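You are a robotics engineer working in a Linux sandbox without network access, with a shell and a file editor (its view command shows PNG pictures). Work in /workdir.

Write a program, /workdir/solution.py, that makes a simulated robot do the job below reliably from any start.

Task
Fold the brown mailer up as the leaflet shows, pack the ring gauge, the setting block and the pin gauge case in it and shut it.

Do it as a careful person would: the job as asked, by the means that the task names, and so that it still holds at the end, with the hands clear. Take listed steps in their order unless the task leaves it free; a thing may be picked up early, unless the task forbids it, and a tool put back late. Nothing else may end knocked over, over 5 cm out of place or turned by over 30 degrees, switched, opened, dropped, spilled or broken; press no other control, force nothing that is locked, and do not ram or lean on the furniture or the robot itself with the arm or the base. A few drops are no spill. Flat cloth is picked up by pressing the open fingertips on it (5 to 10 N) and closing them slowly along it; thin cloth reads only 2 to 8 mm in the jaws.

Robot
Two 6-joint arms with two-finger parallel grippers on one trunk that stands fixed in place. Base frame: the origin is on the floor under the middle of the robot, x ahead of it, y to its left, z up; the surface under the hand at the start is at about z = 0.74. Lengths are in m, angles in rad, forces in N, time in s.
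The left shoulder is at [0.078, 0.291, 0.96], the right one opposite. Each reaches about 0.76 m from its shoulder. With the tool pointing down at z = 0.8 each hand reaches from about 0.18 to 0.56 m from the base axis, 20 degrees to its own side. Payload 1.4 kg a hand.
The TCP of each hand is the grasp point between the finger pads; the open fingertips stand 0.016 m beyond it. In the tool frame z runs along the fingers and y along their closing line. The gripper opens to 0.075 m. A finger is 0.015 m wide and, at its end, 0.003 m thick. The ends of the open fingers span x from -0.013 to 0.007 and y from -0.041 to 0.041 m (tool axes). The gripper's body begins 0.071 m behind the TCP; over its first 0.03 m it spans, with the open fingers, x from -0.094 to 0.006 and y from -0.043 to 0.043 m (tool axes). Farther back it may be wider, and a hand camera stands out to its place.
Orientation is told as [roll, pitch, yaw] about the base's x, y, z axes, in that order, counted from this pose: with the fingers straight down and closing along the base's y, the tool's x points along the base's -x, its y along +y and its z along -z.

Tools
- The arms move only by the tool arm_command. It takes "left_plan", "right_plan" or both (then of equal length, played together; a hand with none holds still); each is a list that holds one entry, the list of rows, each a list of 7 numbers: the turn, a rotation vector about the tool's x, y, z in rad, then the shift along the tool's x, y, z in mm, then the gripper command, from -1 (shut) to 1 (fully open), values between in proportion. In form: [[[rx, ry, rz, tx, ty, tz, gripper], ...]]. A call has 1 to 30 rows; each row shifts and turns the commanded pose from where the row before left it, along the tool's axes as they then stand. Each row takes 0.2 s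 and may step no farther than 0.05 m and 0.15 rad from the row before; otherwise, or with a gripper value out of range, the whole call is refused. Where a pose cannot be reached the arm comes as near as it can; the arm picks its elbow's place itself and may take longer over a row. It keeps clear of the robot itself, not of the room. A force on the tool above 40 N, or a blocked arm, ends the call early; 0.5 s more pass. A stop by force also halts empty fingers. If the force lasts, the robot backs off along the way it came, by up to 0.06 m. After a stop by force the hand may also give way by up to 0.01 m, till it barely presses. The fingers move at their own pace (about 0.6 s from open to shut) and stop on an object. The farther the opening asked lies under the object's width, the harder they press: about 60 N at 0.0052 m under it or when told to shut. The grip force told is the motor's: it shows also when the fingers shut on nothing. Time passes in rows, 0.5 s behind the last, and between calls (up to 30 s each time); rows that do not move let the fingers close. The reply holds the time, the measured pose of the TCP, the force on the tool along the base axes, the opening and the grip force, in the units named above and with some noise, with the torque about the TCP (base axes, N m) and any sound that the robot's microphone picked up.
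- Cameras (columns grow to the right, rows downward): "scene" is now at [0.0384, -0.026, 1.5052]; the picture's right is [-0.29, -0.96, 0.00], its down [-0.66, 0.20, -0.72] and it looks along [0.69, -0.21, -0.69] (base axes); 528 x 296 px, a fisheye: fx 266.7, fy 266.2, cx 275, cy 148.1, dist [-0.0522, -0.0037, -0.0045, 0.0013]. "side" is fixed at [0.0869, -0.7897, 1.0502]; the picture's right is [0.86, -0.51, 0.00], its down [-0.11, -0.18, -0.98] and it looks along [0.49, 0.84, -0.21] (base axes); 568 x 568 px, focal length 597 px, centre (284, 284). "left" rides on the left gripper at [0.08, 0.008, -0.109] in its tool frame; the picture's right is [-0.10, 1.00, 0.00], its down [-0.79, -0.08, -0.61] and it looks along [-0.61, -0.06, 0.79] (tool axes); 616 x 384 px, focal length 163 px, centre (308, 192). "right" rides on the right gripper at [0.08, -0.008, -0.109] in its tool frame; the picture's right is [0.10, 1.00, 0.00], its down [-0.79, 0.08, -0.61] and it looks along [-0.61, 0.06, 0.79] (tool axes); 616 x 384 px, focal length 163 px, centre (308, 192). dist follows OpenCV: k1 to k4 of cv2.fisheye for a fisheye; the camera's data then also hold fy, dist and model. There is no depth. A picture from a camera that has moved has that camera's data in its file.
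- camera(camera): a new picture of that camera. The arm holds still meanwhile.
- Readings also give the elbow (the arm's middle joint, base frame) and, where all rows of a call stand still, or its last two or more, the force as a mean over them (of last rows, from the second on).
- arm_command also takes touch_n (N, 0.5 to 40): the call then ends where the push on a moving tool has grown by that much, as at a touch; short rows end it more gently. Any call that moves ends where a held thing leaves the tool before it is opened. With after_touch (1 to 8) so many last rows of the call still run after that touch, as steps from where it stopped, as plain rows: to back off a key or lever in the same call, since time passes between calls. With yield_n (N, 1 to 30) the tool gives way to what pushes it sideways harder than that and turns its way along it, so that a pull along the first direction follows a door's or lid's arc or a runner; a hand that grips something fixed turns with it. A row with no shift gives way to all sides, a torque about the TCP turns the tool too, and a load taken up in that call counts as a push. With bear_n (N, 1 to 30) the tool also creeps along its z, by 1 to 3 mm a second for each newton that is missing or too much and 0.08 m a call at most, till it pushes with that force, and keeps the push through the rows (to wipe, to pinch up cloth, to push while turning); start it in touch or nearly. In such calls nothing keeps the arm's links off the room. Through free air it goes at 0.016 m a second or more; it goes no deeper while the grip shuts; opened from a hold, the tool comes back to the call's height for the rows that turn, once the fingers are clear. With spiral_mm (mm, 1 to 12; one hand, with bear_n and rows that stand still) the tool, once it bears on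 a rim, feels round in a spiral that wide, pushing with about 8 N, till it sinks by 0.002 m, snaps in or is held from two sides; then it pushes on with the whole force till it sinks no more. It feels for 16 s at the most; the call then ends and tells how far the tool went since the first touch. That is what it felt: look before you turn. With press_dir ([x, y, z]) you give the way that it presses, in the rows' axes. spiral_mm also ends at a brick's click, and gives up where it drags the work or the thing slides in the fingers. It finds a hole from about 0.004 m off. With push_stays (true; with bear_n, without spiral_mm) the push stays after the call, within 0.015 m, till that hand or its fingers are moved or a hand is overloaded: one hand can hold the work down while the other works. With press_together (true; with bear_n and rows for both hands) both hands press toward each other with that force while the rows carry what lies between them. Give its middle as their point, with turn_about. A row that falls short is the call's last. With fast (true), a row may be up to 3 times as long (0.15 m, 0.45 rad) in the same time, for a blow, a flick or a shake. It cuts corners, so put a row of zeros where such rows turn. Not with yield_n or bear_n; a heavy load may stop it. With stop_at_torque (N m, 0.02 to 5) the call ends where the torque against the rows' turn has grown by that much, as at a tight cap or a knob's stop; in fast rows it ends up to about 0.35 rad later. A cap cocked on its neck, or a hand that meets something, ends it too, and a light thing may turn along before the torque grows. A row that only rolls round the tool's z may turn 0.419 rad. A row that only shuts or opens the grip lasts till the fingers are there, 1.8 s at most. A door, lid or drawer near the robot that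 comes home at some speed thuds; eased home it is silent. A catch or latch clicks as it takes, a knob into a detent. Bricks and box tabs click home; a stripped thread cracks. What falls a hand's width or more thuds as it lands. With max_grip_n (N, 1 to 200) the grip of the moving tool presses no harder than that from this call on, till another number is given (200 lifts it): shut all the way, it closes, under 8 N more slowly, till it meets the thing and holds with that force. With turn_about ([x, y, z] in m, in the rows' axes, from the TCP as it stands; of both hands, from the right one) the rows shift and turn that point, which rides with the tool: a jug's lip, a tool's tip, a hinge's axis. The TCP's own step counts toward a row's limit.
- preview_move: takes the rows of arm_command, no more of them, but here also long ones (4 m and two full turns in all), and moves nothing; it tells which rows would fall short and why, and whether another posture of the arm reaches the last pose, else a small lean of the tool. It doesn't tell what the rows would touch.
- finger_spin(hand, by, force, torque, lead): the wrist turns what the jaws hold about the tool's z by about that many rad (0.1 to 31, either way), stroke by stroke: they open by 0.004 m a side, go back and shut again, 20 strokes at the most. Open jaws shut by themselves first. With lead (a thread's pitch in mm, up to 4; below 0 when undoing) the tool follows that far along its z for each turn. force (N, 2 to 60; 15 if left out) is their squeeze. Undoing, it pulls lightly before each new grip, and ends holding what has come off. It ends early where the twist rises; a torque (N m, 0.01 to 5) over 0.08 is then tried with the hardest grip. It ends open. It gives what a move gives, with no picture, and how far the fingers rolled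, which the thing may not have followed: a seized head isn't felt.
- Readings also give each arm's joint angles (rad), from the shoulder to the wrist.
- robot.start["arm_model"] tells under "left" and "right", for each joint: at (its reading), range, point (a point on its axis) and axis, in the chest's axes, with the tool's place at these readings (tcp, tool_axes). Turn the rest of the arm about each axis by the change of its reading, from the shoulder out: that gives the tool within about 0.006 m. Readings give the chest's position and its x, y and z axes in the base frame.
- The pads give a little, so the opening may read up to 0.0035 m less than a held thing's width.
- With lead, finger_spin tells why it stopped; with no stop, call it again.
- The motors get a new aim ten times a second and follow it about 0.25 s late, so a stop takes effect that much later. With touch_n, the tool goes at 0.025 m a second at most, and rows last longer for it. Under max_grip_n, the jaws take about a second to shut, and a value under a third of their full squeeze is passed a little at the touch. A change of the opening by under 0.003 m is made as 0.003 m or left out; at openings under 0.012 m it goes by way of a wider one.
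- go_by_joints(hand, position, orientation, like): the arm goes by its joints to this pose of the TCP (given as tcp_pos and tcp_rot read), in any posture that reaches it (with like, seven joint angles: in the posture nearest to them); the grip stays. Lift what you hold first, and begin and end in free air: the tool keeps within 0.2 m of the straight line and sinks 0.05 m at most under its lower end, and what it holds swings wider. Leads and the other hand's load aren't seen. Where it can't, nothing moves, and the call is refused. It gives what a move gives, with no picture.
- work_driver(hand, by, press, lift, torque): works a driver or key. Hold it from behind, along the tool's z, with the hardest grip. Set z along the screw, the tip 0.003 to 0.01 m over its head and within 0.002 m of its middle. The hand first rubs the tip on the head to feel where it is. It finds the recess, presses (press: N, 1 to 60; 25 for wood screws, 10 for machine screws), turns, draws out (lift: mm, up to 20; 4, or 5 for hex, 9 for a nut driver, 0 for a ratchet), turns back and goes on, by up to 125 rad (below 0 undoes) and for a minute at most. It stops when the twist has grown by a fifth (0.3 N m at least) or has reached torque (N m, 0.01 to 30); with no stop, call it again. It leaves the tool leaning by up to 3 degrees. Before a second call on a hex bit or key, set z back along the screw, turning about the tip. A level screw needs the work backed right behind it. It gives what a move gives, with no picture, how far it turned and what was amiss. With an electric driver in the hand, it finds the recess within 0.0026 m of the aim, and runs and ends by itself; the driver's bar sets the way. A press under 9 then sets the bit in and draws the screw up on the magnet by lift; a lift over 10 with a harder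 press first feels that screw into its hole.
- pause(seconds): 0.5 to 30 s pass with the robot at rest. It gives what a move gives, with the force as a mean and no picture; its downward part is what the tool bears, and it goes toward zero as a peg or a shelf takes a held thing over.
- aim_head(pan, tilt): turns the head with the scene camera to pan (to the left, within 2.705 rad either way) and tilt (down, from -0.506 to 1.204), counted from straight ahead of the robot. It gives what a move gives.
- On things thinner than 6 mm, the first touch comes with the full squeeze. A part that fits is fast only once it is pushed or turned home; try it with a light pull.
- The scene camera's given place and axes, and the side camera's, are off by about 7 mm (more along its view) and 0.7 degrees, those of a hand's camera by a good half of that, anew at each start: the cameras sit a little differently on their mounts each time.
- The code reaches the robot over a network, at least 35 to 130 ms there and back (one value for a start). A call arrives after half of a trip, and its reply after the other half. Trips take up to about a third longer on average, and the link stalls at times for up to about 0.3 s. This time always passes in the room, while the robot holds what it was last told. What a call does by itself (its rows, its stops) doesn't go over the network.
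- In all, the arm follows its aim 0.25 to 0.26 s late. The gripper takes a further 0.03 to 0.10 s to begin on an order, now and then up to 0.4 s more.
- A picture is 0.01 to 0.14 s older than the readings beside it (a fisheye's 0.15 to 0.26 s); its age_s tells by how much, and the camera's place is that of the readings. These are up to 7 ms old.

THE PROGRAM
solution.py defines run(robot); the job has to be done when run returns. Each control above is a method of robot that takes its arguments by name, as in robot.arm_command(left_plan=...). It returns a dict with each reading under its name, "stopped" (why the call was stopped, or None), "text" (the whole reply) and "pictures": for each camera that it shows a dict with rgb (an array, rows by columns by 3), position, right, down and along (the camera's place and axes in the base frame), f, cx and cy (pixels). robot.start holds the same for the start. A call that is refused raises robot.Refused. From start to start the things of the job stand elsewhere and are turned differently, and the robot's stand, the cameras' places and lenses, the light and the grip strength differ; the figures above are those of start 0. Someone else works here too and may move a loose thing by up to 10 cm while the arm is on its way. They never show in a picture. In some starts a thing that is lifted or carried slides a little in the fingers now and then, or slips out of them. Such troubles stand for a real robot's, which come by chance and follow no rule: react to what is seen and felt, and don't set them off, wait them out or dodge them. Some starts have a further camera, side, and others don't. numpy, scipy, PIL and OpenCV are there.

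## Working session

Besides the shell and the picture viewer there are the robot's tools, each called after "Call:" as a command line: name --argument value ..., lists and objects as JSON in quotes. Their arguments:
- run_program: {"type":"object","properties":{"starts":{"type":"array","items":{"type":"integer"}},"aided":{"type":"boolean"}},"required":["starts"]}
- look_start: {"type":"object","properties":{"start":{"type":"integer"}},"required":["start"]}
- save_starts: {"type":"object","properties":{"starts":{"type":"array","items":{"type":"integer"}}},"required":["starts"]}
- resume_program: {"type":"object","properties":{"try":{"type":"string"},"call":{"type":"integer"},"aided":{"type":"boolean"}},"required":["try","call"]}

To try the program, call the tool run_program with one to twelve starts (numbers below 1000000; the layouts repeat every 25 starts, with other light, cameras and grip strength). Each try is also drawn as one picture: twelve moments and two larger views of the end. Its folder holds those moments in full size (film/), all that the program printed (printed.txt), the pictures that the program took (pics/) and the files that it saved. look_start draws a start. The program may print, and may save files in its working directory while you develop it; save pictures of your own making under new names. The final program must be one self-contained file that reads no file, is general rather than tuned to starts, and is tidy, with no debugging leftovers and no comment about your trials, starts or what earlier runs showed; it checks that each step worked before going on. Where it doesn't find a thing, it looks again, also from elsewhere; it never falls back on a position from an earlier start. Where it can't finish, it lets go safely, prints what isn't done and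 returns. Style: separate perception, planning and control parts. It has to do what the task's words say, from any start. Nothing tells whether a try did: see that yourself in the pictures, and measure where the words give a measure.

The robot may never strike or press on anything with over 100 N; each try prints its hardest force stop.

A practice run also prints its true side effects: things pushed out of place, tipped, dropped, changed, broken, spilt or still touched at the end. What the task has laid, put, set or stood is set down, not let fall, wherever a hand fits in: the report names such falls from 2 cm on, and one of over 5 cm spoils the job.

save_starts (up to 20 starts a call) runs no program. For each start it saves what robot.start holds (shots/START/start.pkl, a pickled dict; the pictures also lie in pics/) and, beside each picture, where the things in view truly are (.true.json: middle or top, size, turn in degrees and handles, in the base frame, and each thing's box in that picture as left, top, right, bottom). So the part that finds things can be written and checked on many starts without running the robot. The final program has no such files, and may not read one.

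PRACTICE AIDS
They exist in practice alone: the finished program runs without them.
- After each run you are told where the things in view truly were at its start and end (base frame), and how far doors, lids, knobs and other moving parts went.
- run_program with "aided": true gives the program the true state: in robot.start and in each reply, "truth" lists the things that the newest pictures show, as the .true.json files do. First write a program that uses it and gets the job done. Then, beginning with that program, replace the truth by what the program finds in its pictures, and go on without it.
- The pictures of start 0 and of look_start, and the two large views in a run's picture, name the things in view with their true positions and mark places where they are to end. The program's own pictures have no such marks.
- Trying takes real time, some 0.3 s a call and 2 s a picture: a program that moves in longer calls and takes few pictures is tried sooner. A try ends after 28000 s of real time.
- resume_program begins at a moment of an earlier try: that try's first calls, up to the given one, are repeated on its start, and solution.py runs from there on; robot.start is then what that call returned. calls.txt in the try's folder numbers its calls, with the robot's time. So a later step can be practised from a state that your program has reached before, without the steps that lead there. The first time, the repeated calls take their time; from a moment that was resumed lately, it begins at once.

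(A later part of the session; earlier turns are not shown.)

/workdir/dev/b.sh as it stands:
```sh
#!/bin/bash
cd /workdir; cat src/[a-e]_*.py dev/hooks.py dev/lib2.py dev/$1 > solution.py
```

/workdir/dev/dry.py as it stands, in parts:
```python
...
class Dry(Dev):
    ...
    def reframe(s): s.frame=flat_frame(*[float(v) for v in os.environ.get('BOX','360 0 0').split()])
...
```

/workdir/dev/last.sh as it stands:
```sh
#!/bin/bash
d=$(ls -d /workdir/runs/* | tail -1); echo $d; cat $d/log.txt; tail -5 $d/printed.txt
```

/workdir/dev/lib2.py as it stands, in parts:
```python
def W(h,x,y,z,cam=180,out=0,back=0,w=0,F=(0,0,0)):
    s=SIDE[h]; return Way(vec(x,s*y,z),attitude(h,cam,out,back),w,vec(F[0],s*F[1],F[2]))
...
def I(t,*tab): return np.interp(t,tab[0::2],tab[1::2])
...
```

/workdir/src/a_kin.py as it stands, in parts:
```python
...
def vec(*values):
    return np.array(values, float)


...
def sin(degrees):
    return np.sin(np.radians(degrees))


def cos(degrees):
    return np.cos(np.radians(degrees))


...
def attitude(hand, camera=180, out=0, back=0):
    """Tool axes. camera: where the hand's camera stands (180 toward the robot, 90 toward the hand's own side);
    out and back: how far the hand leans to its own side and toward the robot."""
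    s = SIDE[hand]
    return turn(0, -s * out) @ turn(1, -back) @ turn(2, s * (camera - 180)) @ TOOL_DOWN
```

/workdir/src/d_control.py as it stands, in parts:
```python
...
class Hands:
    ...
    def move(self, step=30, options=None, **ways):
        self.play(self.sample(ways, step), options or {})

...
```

View /tmp/a.png

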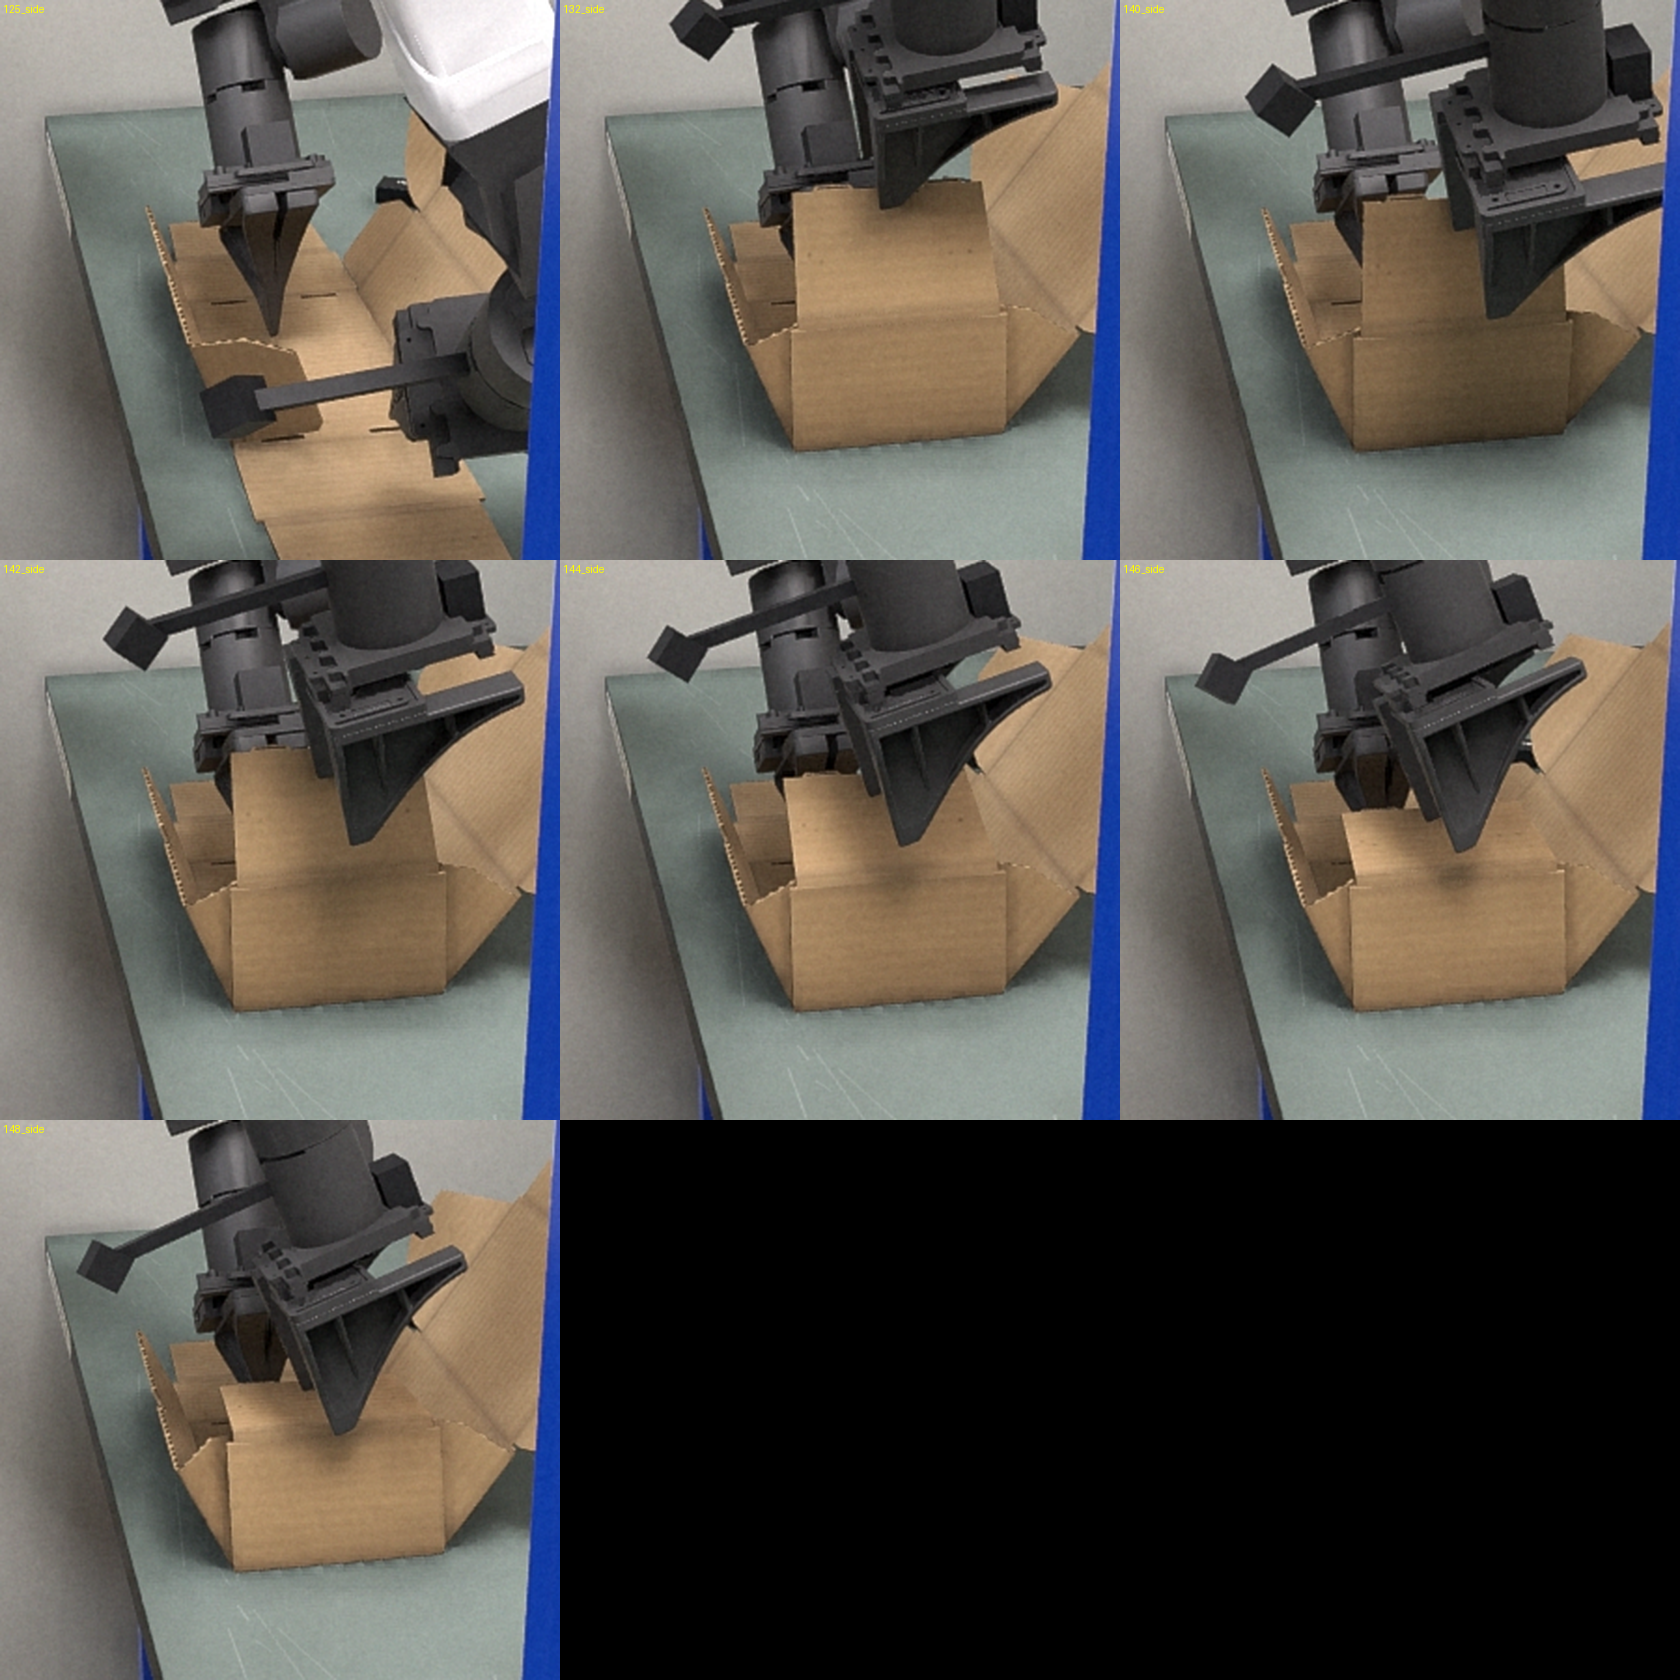

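```bash
cd /workdir/dev; cp exp4.py exp_flap.py; cat > exp4.py <<'E'
def experiment(c):
    c.reframe(); c.guard=25; c.tag='front'; K='left'; out=5; y=20
    def P(th,r=73,Ft=0,w=40,deep=0,Fr=0):
        ln=I(th,0,14,45,24,90,15,136,10,160,0); e=vec(-cos(th),0,sin(th)); n=vec(sin(th),0,cos(th)); R=attitude(K,90,out,ln)
        a=R[:,1]*np.sign(R[0,1]); p=vec(-61.5,y,7*sin(out))+r*e+a*w/2+R[:,2]*deep
        return W(K,*p,90,out,ln,w,n*Ft-e*Fr)
    def S(t,Ft=0): return P(t,I(t,75,73,105,58),Ft,w=I(t,80,40,130,50),deep=I(t,75,13,105,0))
    for top,F in ((140,8),(146,14),(152,20),(158,26)):
        c.quiet=True; c.move(8,left=[S(t,I(t,65,0,136,4)) for t in np.arange(55,136,8)]); c.quiet=False
        c.move(4,left=[S(top,F)]*4)
        c.move(10,left=[S(t,I(t,70,0,136,4)) for t in np.arange(134,49,-8)])
E
./b.sh exp4.py
```

```text
(no output)
```

Call:
resume_program --try "035_start2" --call 24 --aided true

```text
start 2: the program ran to its end; ended at 97 s after 12 calls; force stops 0; side effects: mailer front is still touched; mailer right inner is still touched; picture: runs/041_start2/film.png
truly, at the start (base frame, m): brown mailer middle [0.389, 0.031, 0.741], turned -88.0 degrees; ring gauge middle [0.727, 0.368, 0.748], turned -105.0 degrees; brown mailer inside top [0.393, 0.031, 0.743], turned -88.0 degrees; setting block middle [0.535, 0.274, 0.748], turned 149.0 degrees; pin gauge case middle [0.511, -0.377, 0.748], turned -105.0 degrees; brown mailer right front ear middle [0.297, -0.1, 0.741], turned to -0.0 degrees (shut 90.0, open 0.0); brown mailer front wall middle [0.292, 0.027, 0.741], turned to 0.0 degrees (shut 90.0, open 0.0); brown mailer right outer wall middle [0.394, -0.109, 0.741], turned to -0.0 degrees (shut 90.0, open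 0.0); brown mailer right wall top middle [0.396, -0.149, 0.741], turned to 0.0 degrees (shut 90.0, open 0.0); brown mailer right inner wall middle [0.397, -0.188, 0.741], turned to 0.0 degrees (shut 90.0, open 0.0); brown mailer right back ear middle [0.491, -0.093, 0.741], turned to 0.0 degrees (shut 90.0, open 0.0); brown mailer left front ear middle [0.288, 0.155, 0.741], turned to -0.0 degrees (shut 90.0, open 0.0); brown mailer back wall middle [0.488, 0.034, 0.741], turned to -0.0 degrees (shut 90.0, open 0.0); brown mailer left inner wall middle [0.382, 0.25, 0.741], turned to 0.0 degrees (shut 90.0, open 0.0); brown mailer left outer wall middle [0.385, 0.171, 0.741], turned to 0.0 degrees (shut 90.0, open 0.0); brown mailer left wall top middle [0.383, 0.211, 0.741], turned to 0.0 degrees (shut 90.0, open 0.0)
truly, at the end (base frame, m): brown mailer middle [0.372, 0.005, 0.742], turned -91.0 degrees; ring gauge middle [0.727, 0.368, 0.748], turned -105.0 degrees; brown mailer inside top [0.376, 0.005, 0.743], turned -91.0 degrees; setting block middle [0.535, 0.274, 0.748], turned 149.0 degrees; brown mailer right inner wall middle [0.369, -0.214, 0.741], turned to 0.8 degrees (shut 90.0, open 0.0); brown mailer right wall top middle [0.369, -0.175, 0.741], turned to -0.8 degrees (shut 90.0, open 0.0); brown mailer front wall middle [0.307, 0.006, 0.778], turned to 84.6 degrees (shut 90.0, open 0.0); brown mailer right outer wall middle [0.37, -0.135, 0.742], turned to -0.0 degrees (shut 90.0, open 0.0); brown mailer right front ear middle [0.3, -0.121, 0.776], turned to -12.0 degrees (shut 90.0, open 0.0); brown mailer left front ear middle [0.304, 0.133, 0.776], turned to -12.0 degrees (shut 90.0, open 0.0); brown mailer right back ear middle [0.467,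 -0.124, 0.742], turned to 1.2 degrees (shut 90.0, open 0.0); brown mailer left outer wall middle [0.374, 0.145, 0.742], turned to 0.0 degrees (shut 90.0, open 0.0); brown mailer left wall top middle [0.375, 0.185, 0.742], turned to 0.1 degrees (shut 90.0, open 0.0); brown mailer back wall middle [0.47, 0.004, 0.741], turned to 0.0 degrees (shut 90.0, open 0.0); brown mailer left back ear middle [0.471, 0.131, 0.742], turned to 0.0 degrees (shut 90.0, open 0.0); brown mailer right lid wing middle [0.565, -0.117, 0.742], turned to 1.1 degrees (shut 90.0, open 0.0)
truly, parts that move: brown mailer right front ear turns from 90 (shut) to 0 (open) degrees: -0 at the start, -26.6 to -0 on the way, -12 at the end; brown mailer front wall turns from 90 (shut) to 0 (open) degrees: 0 at the start, 0 to 148.8 on the way, 84.6 at the end; brown mailer right outer wall turns from 90 (shut) to 0 (open) degrees: -0 at the start, -0.1 to 1.4 on the way, -0 at the end; brown mailer right wall top turns from 90 (shut) to 0 (open) degrees: 0 at the start, -0.8 to 0.1 on the way, -0.8 at the end; brown mailer right inner wall turns from 90 (shut) to 0 (open) degrees: 0 at the start, 0 to 0.8 on the way, 0.8 at the end; brown mailer right back ear turns from 90 (shut) to 0 (open) degrees: 0 at the start, 0 to 1.3 on the way, 1.2 at the end; brown mailer left front ear turns from 90 (shut) to 0 (open) degrees: -0 at the start, -26.6 to -0 on the way, -12 at the end; brown mailer back wall turns from 90 (shut) to 0 (open) degrees: -0 at the start, -0.1 to -0 on the way, 0 at the end
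```

```bash
cd /workdir/dev; ./last.sh
```

```text
/workdir/runs/041_start2
        box (371 5 -1) z1 t0 F=69 Lfe=-1 Rfe=-1 Rbe=1 Rt=-1 Ri=1 Rw=1
restored /workdir/runs/035_start2/states.pkl 24
#26 61s front | l (8 20 42) err(-4 2 -1) F(-7 2 7) w49.3
        box (371 5 -1) z0 t0 F=139 Lfe=-6 Rfe=-6 Rbe=1 Rt=-1 Ri=1
#27 64s front | l (-81 20 55) err(0 1 -1) F(2 -2 -1) w40.1
        box (371 5 -1) z1 t0 F=79 Lfe=-1 Rfe=-1 Rbe=1 Rt=-1 Ri=1
#29 71s front | l (11 20 36) err(-5 2 1) F(-8 1 12) w50.0
        box (371 5 -1) z0 t0 F=142 Lfe=-11 Rfe=-11 Rbe=1 Rt=-1 Ri=1
#30 75s front | l (-81 20 55) err(0 1 1) F(3 -2 1) w39.9
        box (372 5 -1) z1 t0 F=82 Lfe=-1 Rfe=-1 Rbe=1 Rt=-1 Ri=1 Rw=1
#32 82s front | l (15 20 29) err(-5 2 3) F(-9 0 19) w49.8
        box (372 5 -1) z0 t0 F=145 Lfe=-17 Rfe=-17 Rbe=1 Rt=-1 Ri=1
#33 86s front | l (-81 20 55) err(0 1 0) F(1 -2 -1) w39.4
        box (372 5 -1) z1 t0 F=84 Lfe=-6 Rfe=-6 Rbe=1 Rt=-1 Ri=1 Rw=1
#35 93s front | l (17 20 23) err(-6 2 4) F(-8 0 27) w49.3
        box (372 5 -1) z0 t0 F=149 Lfe=-27 Rfe=-27 Rbe=1 Rt=-1 Ri=1
#36 97s front | l (-81 20 55) err(0 1 0) F(2 -1 0) w41.3
        box (372 5 -1) z1 t0 F=85 Lfe=-12 Rfe=-12 Rbe=1 Rt=-1 Ri=1 Rw=1
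```

```bash
cd /workdir; ls; ls src dev; cat src/a_kin.py
```

```text
dev
pics
runs
shots
solution.py
src
start0
dev:
b.sh
calfit.py
cam.py
ctl0.py
ctl1.py
dry.py
exp1.py
exp2.py
exp3.py
exp4.py
exp_cal.py
exp_ear.py
exp_flap.py
exp_walls.py
fit_005_start2.pkl
fit_005_start3.pkl
flatfit.py
geo.py
handview.py
hooks.py
kin.py
last.sh
layouts.py
lib2.py
mean.npy
probe.py
probe_an.py
sheet.py
side.py
srch.py
stiff.py
stiff2.py

src:
a_kin.py
d_control.py
"""Folds the brown mailer, packs the three gauges into it and shuts it.

Lengths are in mm and angles in degrees unless a name says otherwise. The "table frame" is the base frame
lowered to the table top. The "box frame" lies under the middle of the mailer's base, x toward the lid.
"""
from collections import namedtuple

import cv2
import numpy as np
from scipy.ndimage import map_coordinates
from scipy.optimize import least_squares
from scipy.spatial.transform import Rotation

TABLE_Z = 0.74
SIDE = {'left': 1, 'right': -1}
OTHER = {'left': 'right', 'right': 'left'}


class Trouble(Exception):
    """A step did not work."""


# ----------------------------------------------------------------------------------------------------------------
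# Geometry of the robot
# ----------------------------------------------------------------------------------------------------------------

def vec(*values):
    return np.array(values, float)


def turn(axis, degrees):
    """Rotation matrix about a coordinate axis (0, 1 or 2)."""
    c, s = np.cos(np.radians(degrees)), np.sin(np.radians(degrees))
    i, j = (axis + 1) % 3, (axis + 2) % 3
    matrix = np.eye(3)
    matrix[i, i], matrix[i, j], matrix[j, i], matrix[j, j] = c, -s, s, c
    return matrix


def sin(degrees):
    return np.sin(np.radians(degrees))


def cos(degrees):
    return np.cos(np.radians(degrees))


def atan2(y, x):
    return np.degrees(np.arctan2(y, x))


def to_table(point_m):
    return (np.array(point_m, float) - [0, 0, TABLE_Z]) * 1000


class Frame(namedtuple('Frame', 'p R')):
    """A position with its axes."""

    def point(self, local):
        return np.asarray(local) @ self.R.T + self.p

    def local(self, point):
        return (np.asarray(point) - self.p) @ self.R

    def then(self, inner):
        return Frame(self.point(inner.p), self.R @ inner.R)

    def inverse(self):
        return Frame(-self.p @ self.R, self.R.T)


def flat_frame(x, y, yaw):
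    return Frame(vec(x, y, 0), turn(2, yaw))


TOOL_DOWN = np.diag([-1.0, 1.0, -1.0])
FINGERTIP = vec(0, 0, 16)
SHOULDER_LINK, UPPER_ARM, FOREARM, WRIST_LINK, FOREARM_BEND = 20.0, 264.0, 252.24, 74.0, 13.76
WRIST_TO_TCP = vec(44, 0, 166.3)
JOINT_LOW = vec(-148, -88, 2, -88, 2, -118)
JOINT_HIGH = vec(173, 118, 175, 88, 178, 118)


def shoulder(hand):
    return vec(60, 300 * SIDE[hand], 220)


def forward(hand, q):
    """The TCP's frame for six joint angles."""
    s, pitch, fore = SIDE[hand], q[1] + q[2] + q[3], q[1] + q[2] - FOREARM_BEND
    swing = turn(2, -s * q[0])
    out = SHOULDER_LINK + UPPER_ARM * sin(q[1]) + FOREARM * sin(fore) + WRIST_LINK * sin(pitch)
    up = UPPER_ARM * cos(q[1]) + FOREARM * cos(fore) + WRIST_LINK * cos(pitch)
    axes = swing @ turn(1, pitch) @ turn(0, -s * (q[4] - 90)) @ turn(2, -s * q[5])
    return Frame(shoulder(hand) + swing @ [out, 0, up] + axes @ WRIST_TO_TCP, axes)


def inverse(hand, tcp):
    """The joint angles for a TCP frame, and how far they are from the nearest limit (negative: out of reach)."""
    s, wrist = SIDE[hand], tcp.p - tcp.R @ WRIST_TO_TCP - shoulder(hand)
    swing = atan2(wrist[1], wrist[0])
    axes = turn(2, -swing) @ tcp.R
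    pitch = atan2(axes[0, 2], axes[2, 2]) % 360
    out = np.hypot(wrist[0], wrist[1]) - SHOULDER_LINK - WRIST_LINK * sin(pitch)
    up = wrist[2] - WRIST_LINK * cos(pitch)
    reach = np.hypot(out, up)
    elbow = np.degrees(np.arccos(np.clip((reach ** 2 - UPPER_ARM ** 2 - FOREARM ** 2) / (2 * UPPER_ARM * FOREARM), -1, 1)))
    lift = atan2(out, up) - atan2(FOREARM * sin(elbow), UPPER_ARM + FOREARM * cos(elbow))
    bend = np.degrees(np.arcsin(np.clip(-axes[1, 2], -1, 1)))
    q = vec(-s * swing, lift, elbow + FOREARM_BEND, pitch - lift - elbow - FOREARM_BEND, 90 - s * bend,
            -s * atan2(axes[1, 0], axes[1, 1]))
    return q, min((q - JOINT_LOW).min(), (JOINT_HIGH - q).min(), (UPPER_ARM + FOREARM - reach) / 2)


def read_tcp(reply, hand):
    axes = Rotation.from_euler('xyz', reply[hand + '_tcp_rot']).as_matrix() @ TOOL_DOWN
    return Frame(to_table(reply[hand + '_tcp_pos']), axes)


def attitude(hand, camera=180, out=0, back=0):
    """Tool axes. camera: where the hand's camera stands (180 toward the robot, 90 toward the hand's own side);
    out and back: how far the hand leans to its own side and toward the robot."""
    s = SIDE[hand]
    return turn(0, -s * out) @ turn(1, -back) @ turn(2, s * (camera - 180)) @ TOOL_DOWN
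```

```bash
cd /workdir; cat src/d_control.py; cat dev/hooks.py; cat dev/lib2.py; cat dev/b.sh
```

```text
# ----------------------------------------------------------------------------------------------------------------
# Control
# ----------------------------------------------------------------------------------------------------------------

JOINT_FRICTION = vec(0.3, 0.95, 0.75, 0.75, 0.6, 0.45)      # degrees that a joint trails its command
JOINT_STIFFNESS = vec(76, 76, 76, 11, 11.5, 10)             # N m per rad
OPEN = 75.0

# A waypoint: the point between the fingertips, the tool's axes, the opening and the force to press with.
Way = namedtuple('Way', 'tip R width force', defaults=(0.0, (0, 0, 0)))


def blend(a, b, part):
    spin = Rotation.from_matrix(a.R.T @ b.R).as_rotvec()
    return Way(a.tip + (b.tip - a.tip) * part, a.R @ Rotation.from_rotvec(spin * part).as_matrix(),
               a.width + (b.width - a.width) * part, a.force + (b.force - a.force) * part)


def way_in(frame, way):
    """A waypoint given in a frame, told in that frame's parent."""
    return Way(frame.point(way.tip), frame.R @ way.R, float(way.width), frame.R @ np.array(way.force, float))


class Arm:
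    """Turns the true poses wanted of one hand into rows for its soft, slightly misread joints."""

    def __init__(self, hand, reply):
        self.hand = hand
        self.offsets = np.zeros(6)
        self.restart(reply, 1000 * reply[hand + '_width'])

    def true_tcp(self, reply):
        return forward(self.hand, inverse(self.hand, read_tcp(reply, self.hand))[0] + self.offsets)

    def restart(self, reply, width):
        tcp = self.true_tcp(reply)
        self.command = read_tcp(reply, self.hand)
        self.aim = Way(tcp.point(FINGERTIP), tcp.R, width, np.zeros(3))
        self.lead = np.zeros(6)

    def joints(self, way):
        return inverse(self.hand, Frame(way.tip - way.R @ FINGERTIP, way.R))

    def give(self, q, force):
        """How far the joints give under a force at the fingertip."""
        if not force.any():
            return np.zeros(6)
        tip = forward(self.hand, q).point(FINGERTIP)
        levers = [(forward(self.hand, q + 0.01 * e).point(FINGERTIP) - tip) / np.radians(0.01) for e in np.eye(6)]
        return np.degrees(np.array(levers) @ force / 1000 / JOINT_STIFFNESS)

    def row(self, way):
        q = self.joints(way)[0]
        self.lead = np.clip(self.lead + 2 * (q - self.joints(self.aim)[0]), -JOINT_FRICTION, JOINT_FRICTION)
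        command = forward(self.hand, q - self.offsets + self.lead + self.give(q, way.force))
        step = self.command.inverse().then(command)
        self.command, self.aim = command, way
        grip = np.clip(2 * way.width / OPEN - 1, -1, 1)
        return [float(v) for v in (*Rotation.from_matrix(step.R).as_rotvec(), *step.p, grip)]


class Hands:
    """Moves both hands along waypoints given in the box frame."""

    def __init__(self, robot):
        self.robot = robot
        self.reply = robot.start
        self.arms = {hand: Arm(hand, self.reply) for hand in SIDE}
        self.frame = flat_frame(0, 0, 0)

    def aim(self, hand):
        return way_in(self.frame.inverse(), self.arms[hand].aim)

    def tip(self, hand):
        return self.frame.local(self.arms[hand].true_tcp(self.reply).point(FINGERTIP))

    def force(self, hand):
        return np.array(self.reply[hand + '_wrist_force']) @ self.frame.R

    def width(self, hand):
        return 1000 * self.reply[hand + '_width']

    def sample(self, ways, step):
        """Splits the hands' waypoints, which are passed together, into steps of one row."""
        last = {hand: self.arms[hand].aim for hand in ways}
        path = []
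        for k in range(max(map(len, ways.values()))):
            goal = {hand: way_in(self.frame, way[min(k, len(way) - 1)]) for hand, way in ways.items()}
            count = 1
            for hand in ways:
                a, b = last[hand], goal[hand]
                spin = np.degrees(Rotation.from_matrix(a.R.T @ b.R).magnitude())
                count = max(count, np.linalg.norm(b.tip - a.tip) / step, spin / min(6, 2 + step / 4),
                            np.linalg.norm(b.force - a.force) / 3, abs(b.width - a.width) / step / 2)
            count = int(np.ceil(count))
            path += [{hand: blend(last[hand], goal[hand], (i + 1) / count) for hand in ways} for i in range(count)]
            last = goal
        return path

    def move(self, step=30, options=None, **ways):
        self.play(self.sample(ways, step), options or {})

    def play(self, path, options):
        for first in range(0, len(path), 30):
            plans = {hand + '_plan': [[self.arms[hand].row(point[hand]) for point in path[first:first + 30]]]
                     for hand in path[0]}
            self.reply = self.robot.arm_command(**plans, **options)
            if self.reply['stopped'] or 'out of reach' in self.reply['text']:
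                for hand in path[0]:
                    self.arms[hand].restart(self.reply, self.arms[hand].aim.width)
                raise Trouble('a move fell short: %s' % (self.reply['stopped'] or 'out of reach'))


# ---- development hooks (never part of the final program) ----
import pickle, glob, os, sys
LOG=sys.stdout if os.environ.get('DRY') else open('log.txt','w')
def say(*a): print(*a,file=LOG,flush=True)
SHORT={'front wall':'F','back wall':'B','lid':'Lid','tuck flap':'T'}
for _s in ['left','right']:
    for _n,_k in [('front ear','fe'),('back ear','be'),('outer wall','o'),('wall top','t'),('inner wall','i'),('lid wing','w')]: SHORT[_s+' '+_n]=_s[0].upper()+_k
def things(tr): return tr['things'] if isinstance(tr,dict) else tr
def ints(v): return '('+' '.join('%.0f'%(x+0.0) for x in np.round(v)+0.0)+')'
class Dev(Hands):
    quiet=False; guard=0
    def __init__(s,robot):
        super().__init__(robot); s.log=[]; s.states=[]; s.n=0; s.ang={}; s.box=None; s.st=None; s.tag=''; s.extra={}; s.items={}
        s.see(s.reply); s.resumed=False
        if s.reply['time']>0:
            q=s.q(); best=None
            for f in sorted(glob.glob('/workdir/runs/*/states.pkl'))[::-1]:
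                for st in pickle.load(open(f,'rb')):
                    if 'arms' in st and abs(st['time']-s.reply['time'])<0.06 and np.abs(st['q']-q).max()<0.01: best=st
                if best: break
            if best:
                for h,(o,c,a,l) in best['arms'].items(): A=s.arms[h]; A.offsets,A.command,A.aim,A.lead=o,Frame(*c),Way(*a),l
                s.frame=Frame(*best['frame']); s.ang={**best['ang'],**s.ang}; s.extra=best['extra']; s.n=best['n']; s.resumed=True; say('restored',f,s.n)
            else: say('NOT restored')
    def q(s): return np.r_[s.reply['left_joint angles'],s.reply['right_joint angles']]
    def see(s,r):
        tr=r.get('truth')
        if not tr: return
        T={t['name']:t for t in things(tr)}; s.T=T
        for n,k in SHORT.items():
            if 'brown mailer '+n in T: s.ang[k]=T['brown mailer '+n]['now']
        seen={k for n,k in SHORT.items() if 'brown mailer '+n in T}
        s.items.update({n:T[n] for n in ('ring gauge','setting block','pin gauge case') if n in T})
        m=T.get('brown mailer'); out=''
        if m:
            s.box=(m['centre'][0]*1000,m['centre'][1]*1000,(m['yaw']+180)%180-90); out='box %s z%.0f t%.0f '%(ints(s.box),m['centre'][2]*1000-741,m['tilt'])
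        out+=' '.join('%s=%.0f'%(k,v) for k,v in s.ang.items() if abs(v)>0.6 and k in seen)
        if out!=s.st and not s.quiet: say('       ',out); s.st=out
    def keep(s):
        s.states.append(dict(ft={h:np.r_[s.reply[h+'_wrist_force'],s.reply[h+'_ft_torque']] for h in SIDE},tcp={h:tuple(read_tcp(s.reply,h)) for h in SIDE},tag=s.tag,time=s.reply['time'],q=s.q(),n=s.n,frame=tuple(s.frame),ang=dict(s.ang),extra=pickle.loads(pickle.dumps(s.extra)),arms={h:(A.offsets.copy(),tuple(A.command),tuple(A.aim),A.lead) for h,A in s.arms.items()}))
    def play(s,path,options):
        for i in range(0,len(path),30):
            try: super().play(path[i:i+30],options)
            finally:
                s.n+=1; r=s.reply
                if not s.quiet: say('#%d %.0fs %s'%(s.n,r['time'],s.tag),*['| %s %s err%s F%s w%.1f'%(h[0],ints(s.aim(h).tip),ints(s.tip(h)-s.aim(h).tip),ints(s.force(h)),s.width(h)) for h in path[0]])
                odd=[l for l in r['text'].split('\n') if not l.startswith(('time','left_','right_','chest','head pan','left joints','right joints','truth'))]
                if odd or r['stopped']: say('   !!',r['stopped'],odd)
                s.see(r); s.keep()
            if s.guard and s.box and np.hypot(s.box[0]-s.frame.p[0],s.box[1]-s.frame.p[1])>s.guard: s.guard=0; raise Trouble('box moved')
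    def snap(s,*cams):
        for cam in cams:
            r=s.robot.camera(camera=cam); s.n+=1; say('#%d pic'%s.n,cam); s.see(r)
            s.log.append(dict(kind='pic',n=s.n,cam=cam,pic=r['pictures'][cam],truth=r.get('truth'),ang=dict(s.ang),box=s.box,tag=s.tag,frame=tuple(s.frame),offsets={h:A.offsets.copy() for h,A in s.arms.items()},reply={k:v for k,v in s.reply.items() if k!='pictures'}))
    def wait(s,t): s.reply=s.robot.pause(seconds=t); s.n+=1; s.see(s.reply); s.keep()
    def head(s,pan,tilt):
        s.reply=s.robot.aim_head(pan=pan,tilt=tilt); s.n+=1; s.keep()
    def reframe(s):
        if s.box: s.frame=flat_frame(*s.box)
    def expect(s,**k): pass
    def draw(s): pass
    def save(s): pickle.dump(s.log,open('log.pkl','wb')); pickle.dump(s.states,open('states.pkl','wb'))
OFF2={'left':vec(0.4,1.0,-1.6,1.9,2.3,-0.9),'right':vec(1.,-0.5,1.1,-2.1,1.7,0.7)}
def run(robot):
    c=(Dry if os.environ.get('DRY') else Dev)(robot)
    if not c.resumed:
        for h,A in c.arms.items(): A.offsets=OFF2[h]; A.restart(c.reply,75)
    try: experiment(c)
    except Trouble as e: say('TROUBLE',e); c.snap('left','right','side')
    finally: c.save()
def W(h,x,y,z,cam=180,out=0,back=0,w=0,F=(0,0,0)):
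    s=SIDE[h]; return Way(vec(x,s*y,z),attitude(h,cam,out,back),w,vec(F[0],s*F[1],F[2]))
def drag(c,goal,x=0,y=130,out=10):
    c.tag='drag'
    c.move(**{h:[W(h,x,y,60,160,out),W(h,x,y,8,160,out)] for h in SIDE})
    way={h:W(h,x,y,3,160,out,F=(0,0,-4)) for h in SIDE}
    c.move(10,**{h:[way[h]] for h in SIDE})
    t0={h:c.tip(h) for h in SIDE}; old=c.frame; c.frame=goal; c.move(6,**{h:[way[h]] for h in SIDE})
    for k in range(3):
        miss={h:(t0[h]-c.tip(h))*[1,1,0] for h in SIDE}
        if max(np.linalg.norm(m) for m in miss.values())<3: break
        way={h:way[h]._replace(tip=way[h].tip+miss[h]) for h in SIDE}; c.move(4,**{h:[way[h]] for h in SIDE})
    c.move(10,**{h:[W(h,x,y,3,160,out,F=(0,0,-4)),W(h,x,y,8,160,out),W(h,x,y,50,160,out)] for h in SIDE})
    c.reframe()
def arcx(h,hinge,u,y,th,r,cam,out,back,Ft=0,Fr=0,w=0,dz=0):
    n=vec(-u*sin(th),0,cos(th)); e=vec(u*cos(th),0,sin(th)); p=vec(hinge,y,1.4+dz)+r*e-np.interp(th,[0,60,120,180],[1.4,4,3,1.4])*n
    return W(h,*p,cam,out,back,w,n*Ft-e*Fr)
def I(t,*tab): return np.interp(t,tab[0::2],tab[1::2])
def low(way):
    R=way.R; return way._replace(tip=way.tip+[0,0,7*abs(R[2,0])+(way.width/2+3)*abs(R[2,1])])
def hold(c,h,x,y,cam,out,back=0,N=12,via=[],Fc=(0,0),w=0,z=45):
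    c.move(**{h:via+[W(h,x,y,z,cam,out,back,w),low(W(h,x,y,8,cam,out,back,w))]})
    c.move(10,**{h:[low(W(h,x,y,3,cam,out,back,w,F=(0,0,-N))),low(W(h,x,y,3,cam,out,back,w,F=(*Fc,-N)))]})
def unhold(c,h,up=(0,0,50)):
    a=c.aim(h); c.move(15,**{h:[a._replace(force=vec(0,0,0)),a._replace(force=vec(0,0,0),tip=a.tip+[0,0,8]),a._replace(force=vec(0,0,0),tip=a.tip+up)]})
def lift_edge(c,K,x,hy,L,back,name,top=55,Fr=8,lean=7,w=70,gap=8,Ft=2.5,Fz=6,follow=0.3,cam=180):
    def P(th,r=L,Fz=0,Fr=0,Ft=0,dz=0):
        ln=lean+follow*th; e=vec(0,cos(th),sin(th)); n=vec(0,-sin(th),cos(th))
        p=vec(x,hy,dz+7*abs(sin(back)))+r*e+vec(0,-cos(ln),sin(ln))*w/2
        return W(K,*p,cam,ln,back,w,n*Ft-e*Fr-vec(0,0,Fz))
    c.move(**{K:[P(0,L+gap,dz=60),P(0,L+gap,dz=8)]})
    c.move(5,**{K:[P(0,L+gap),P(0,L+gap,Fz*0.7)]+[P(0,L+gap*(1-k),Fz*(0.7+0.3*k),Fr*k) for k in np.linspace(0,1,9)[1:]]+[P(0,L,Fz,Fr)]*2}); c.draw()
    t0=0
    for t1 in (30,top):
        c.expect(**{name:t1}); c.move(8,**{K:([P(0,L,Fz/2,Fr),P(0,L,0,Fr)] if t0==0 else [])+[P(t,L,0,I(t,20,Fr,50,Fr*0.7),I(t,0,0,14,Ft)) for t in np.arange(t0+5,t1+1,5)]}); t0=t1
        if (c.tip(K)-c.aim(K).tip)[1]*SIDE[K]<-22: say('   SLIP'); a=c.aim(K); c.move(**{K:[a._replace(tip=a.tip+[0,0,30],force=vec(0,0,0))]}); return False
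    c.draw(); c.expect(**{name:0.56*(top-14)})
    c.move(8,**{K:[P(top*0.7,L,0,Fr*0.5,1),P(top*0.45,L,0,1,0),P(top*0.45,L+10),P(top*0.45,L+10,dz=15),P(top*0.45,L+10,dz=50)]})
    return True
def follow(c,h,ways,step=8,most=22,gain=0.8):
    bias=np.zeros(3)
    for way in ways:
        c.move(step,**{h:[way._replace(tip=way.tip+bias)]})
        miss=way.tip-c.tip(h); bias=bias+gain*miss; bias*=min(1,most/max(np.linalg.norm(bias),1e-6))
    say('    follow miss',ints(miss),'bias',ints(bias))
#!/bin/bash
cd /workdir; cat src/[a-e]_*.py dev/hooks.py dev/lib2.py dev/$1 > solution.py
```

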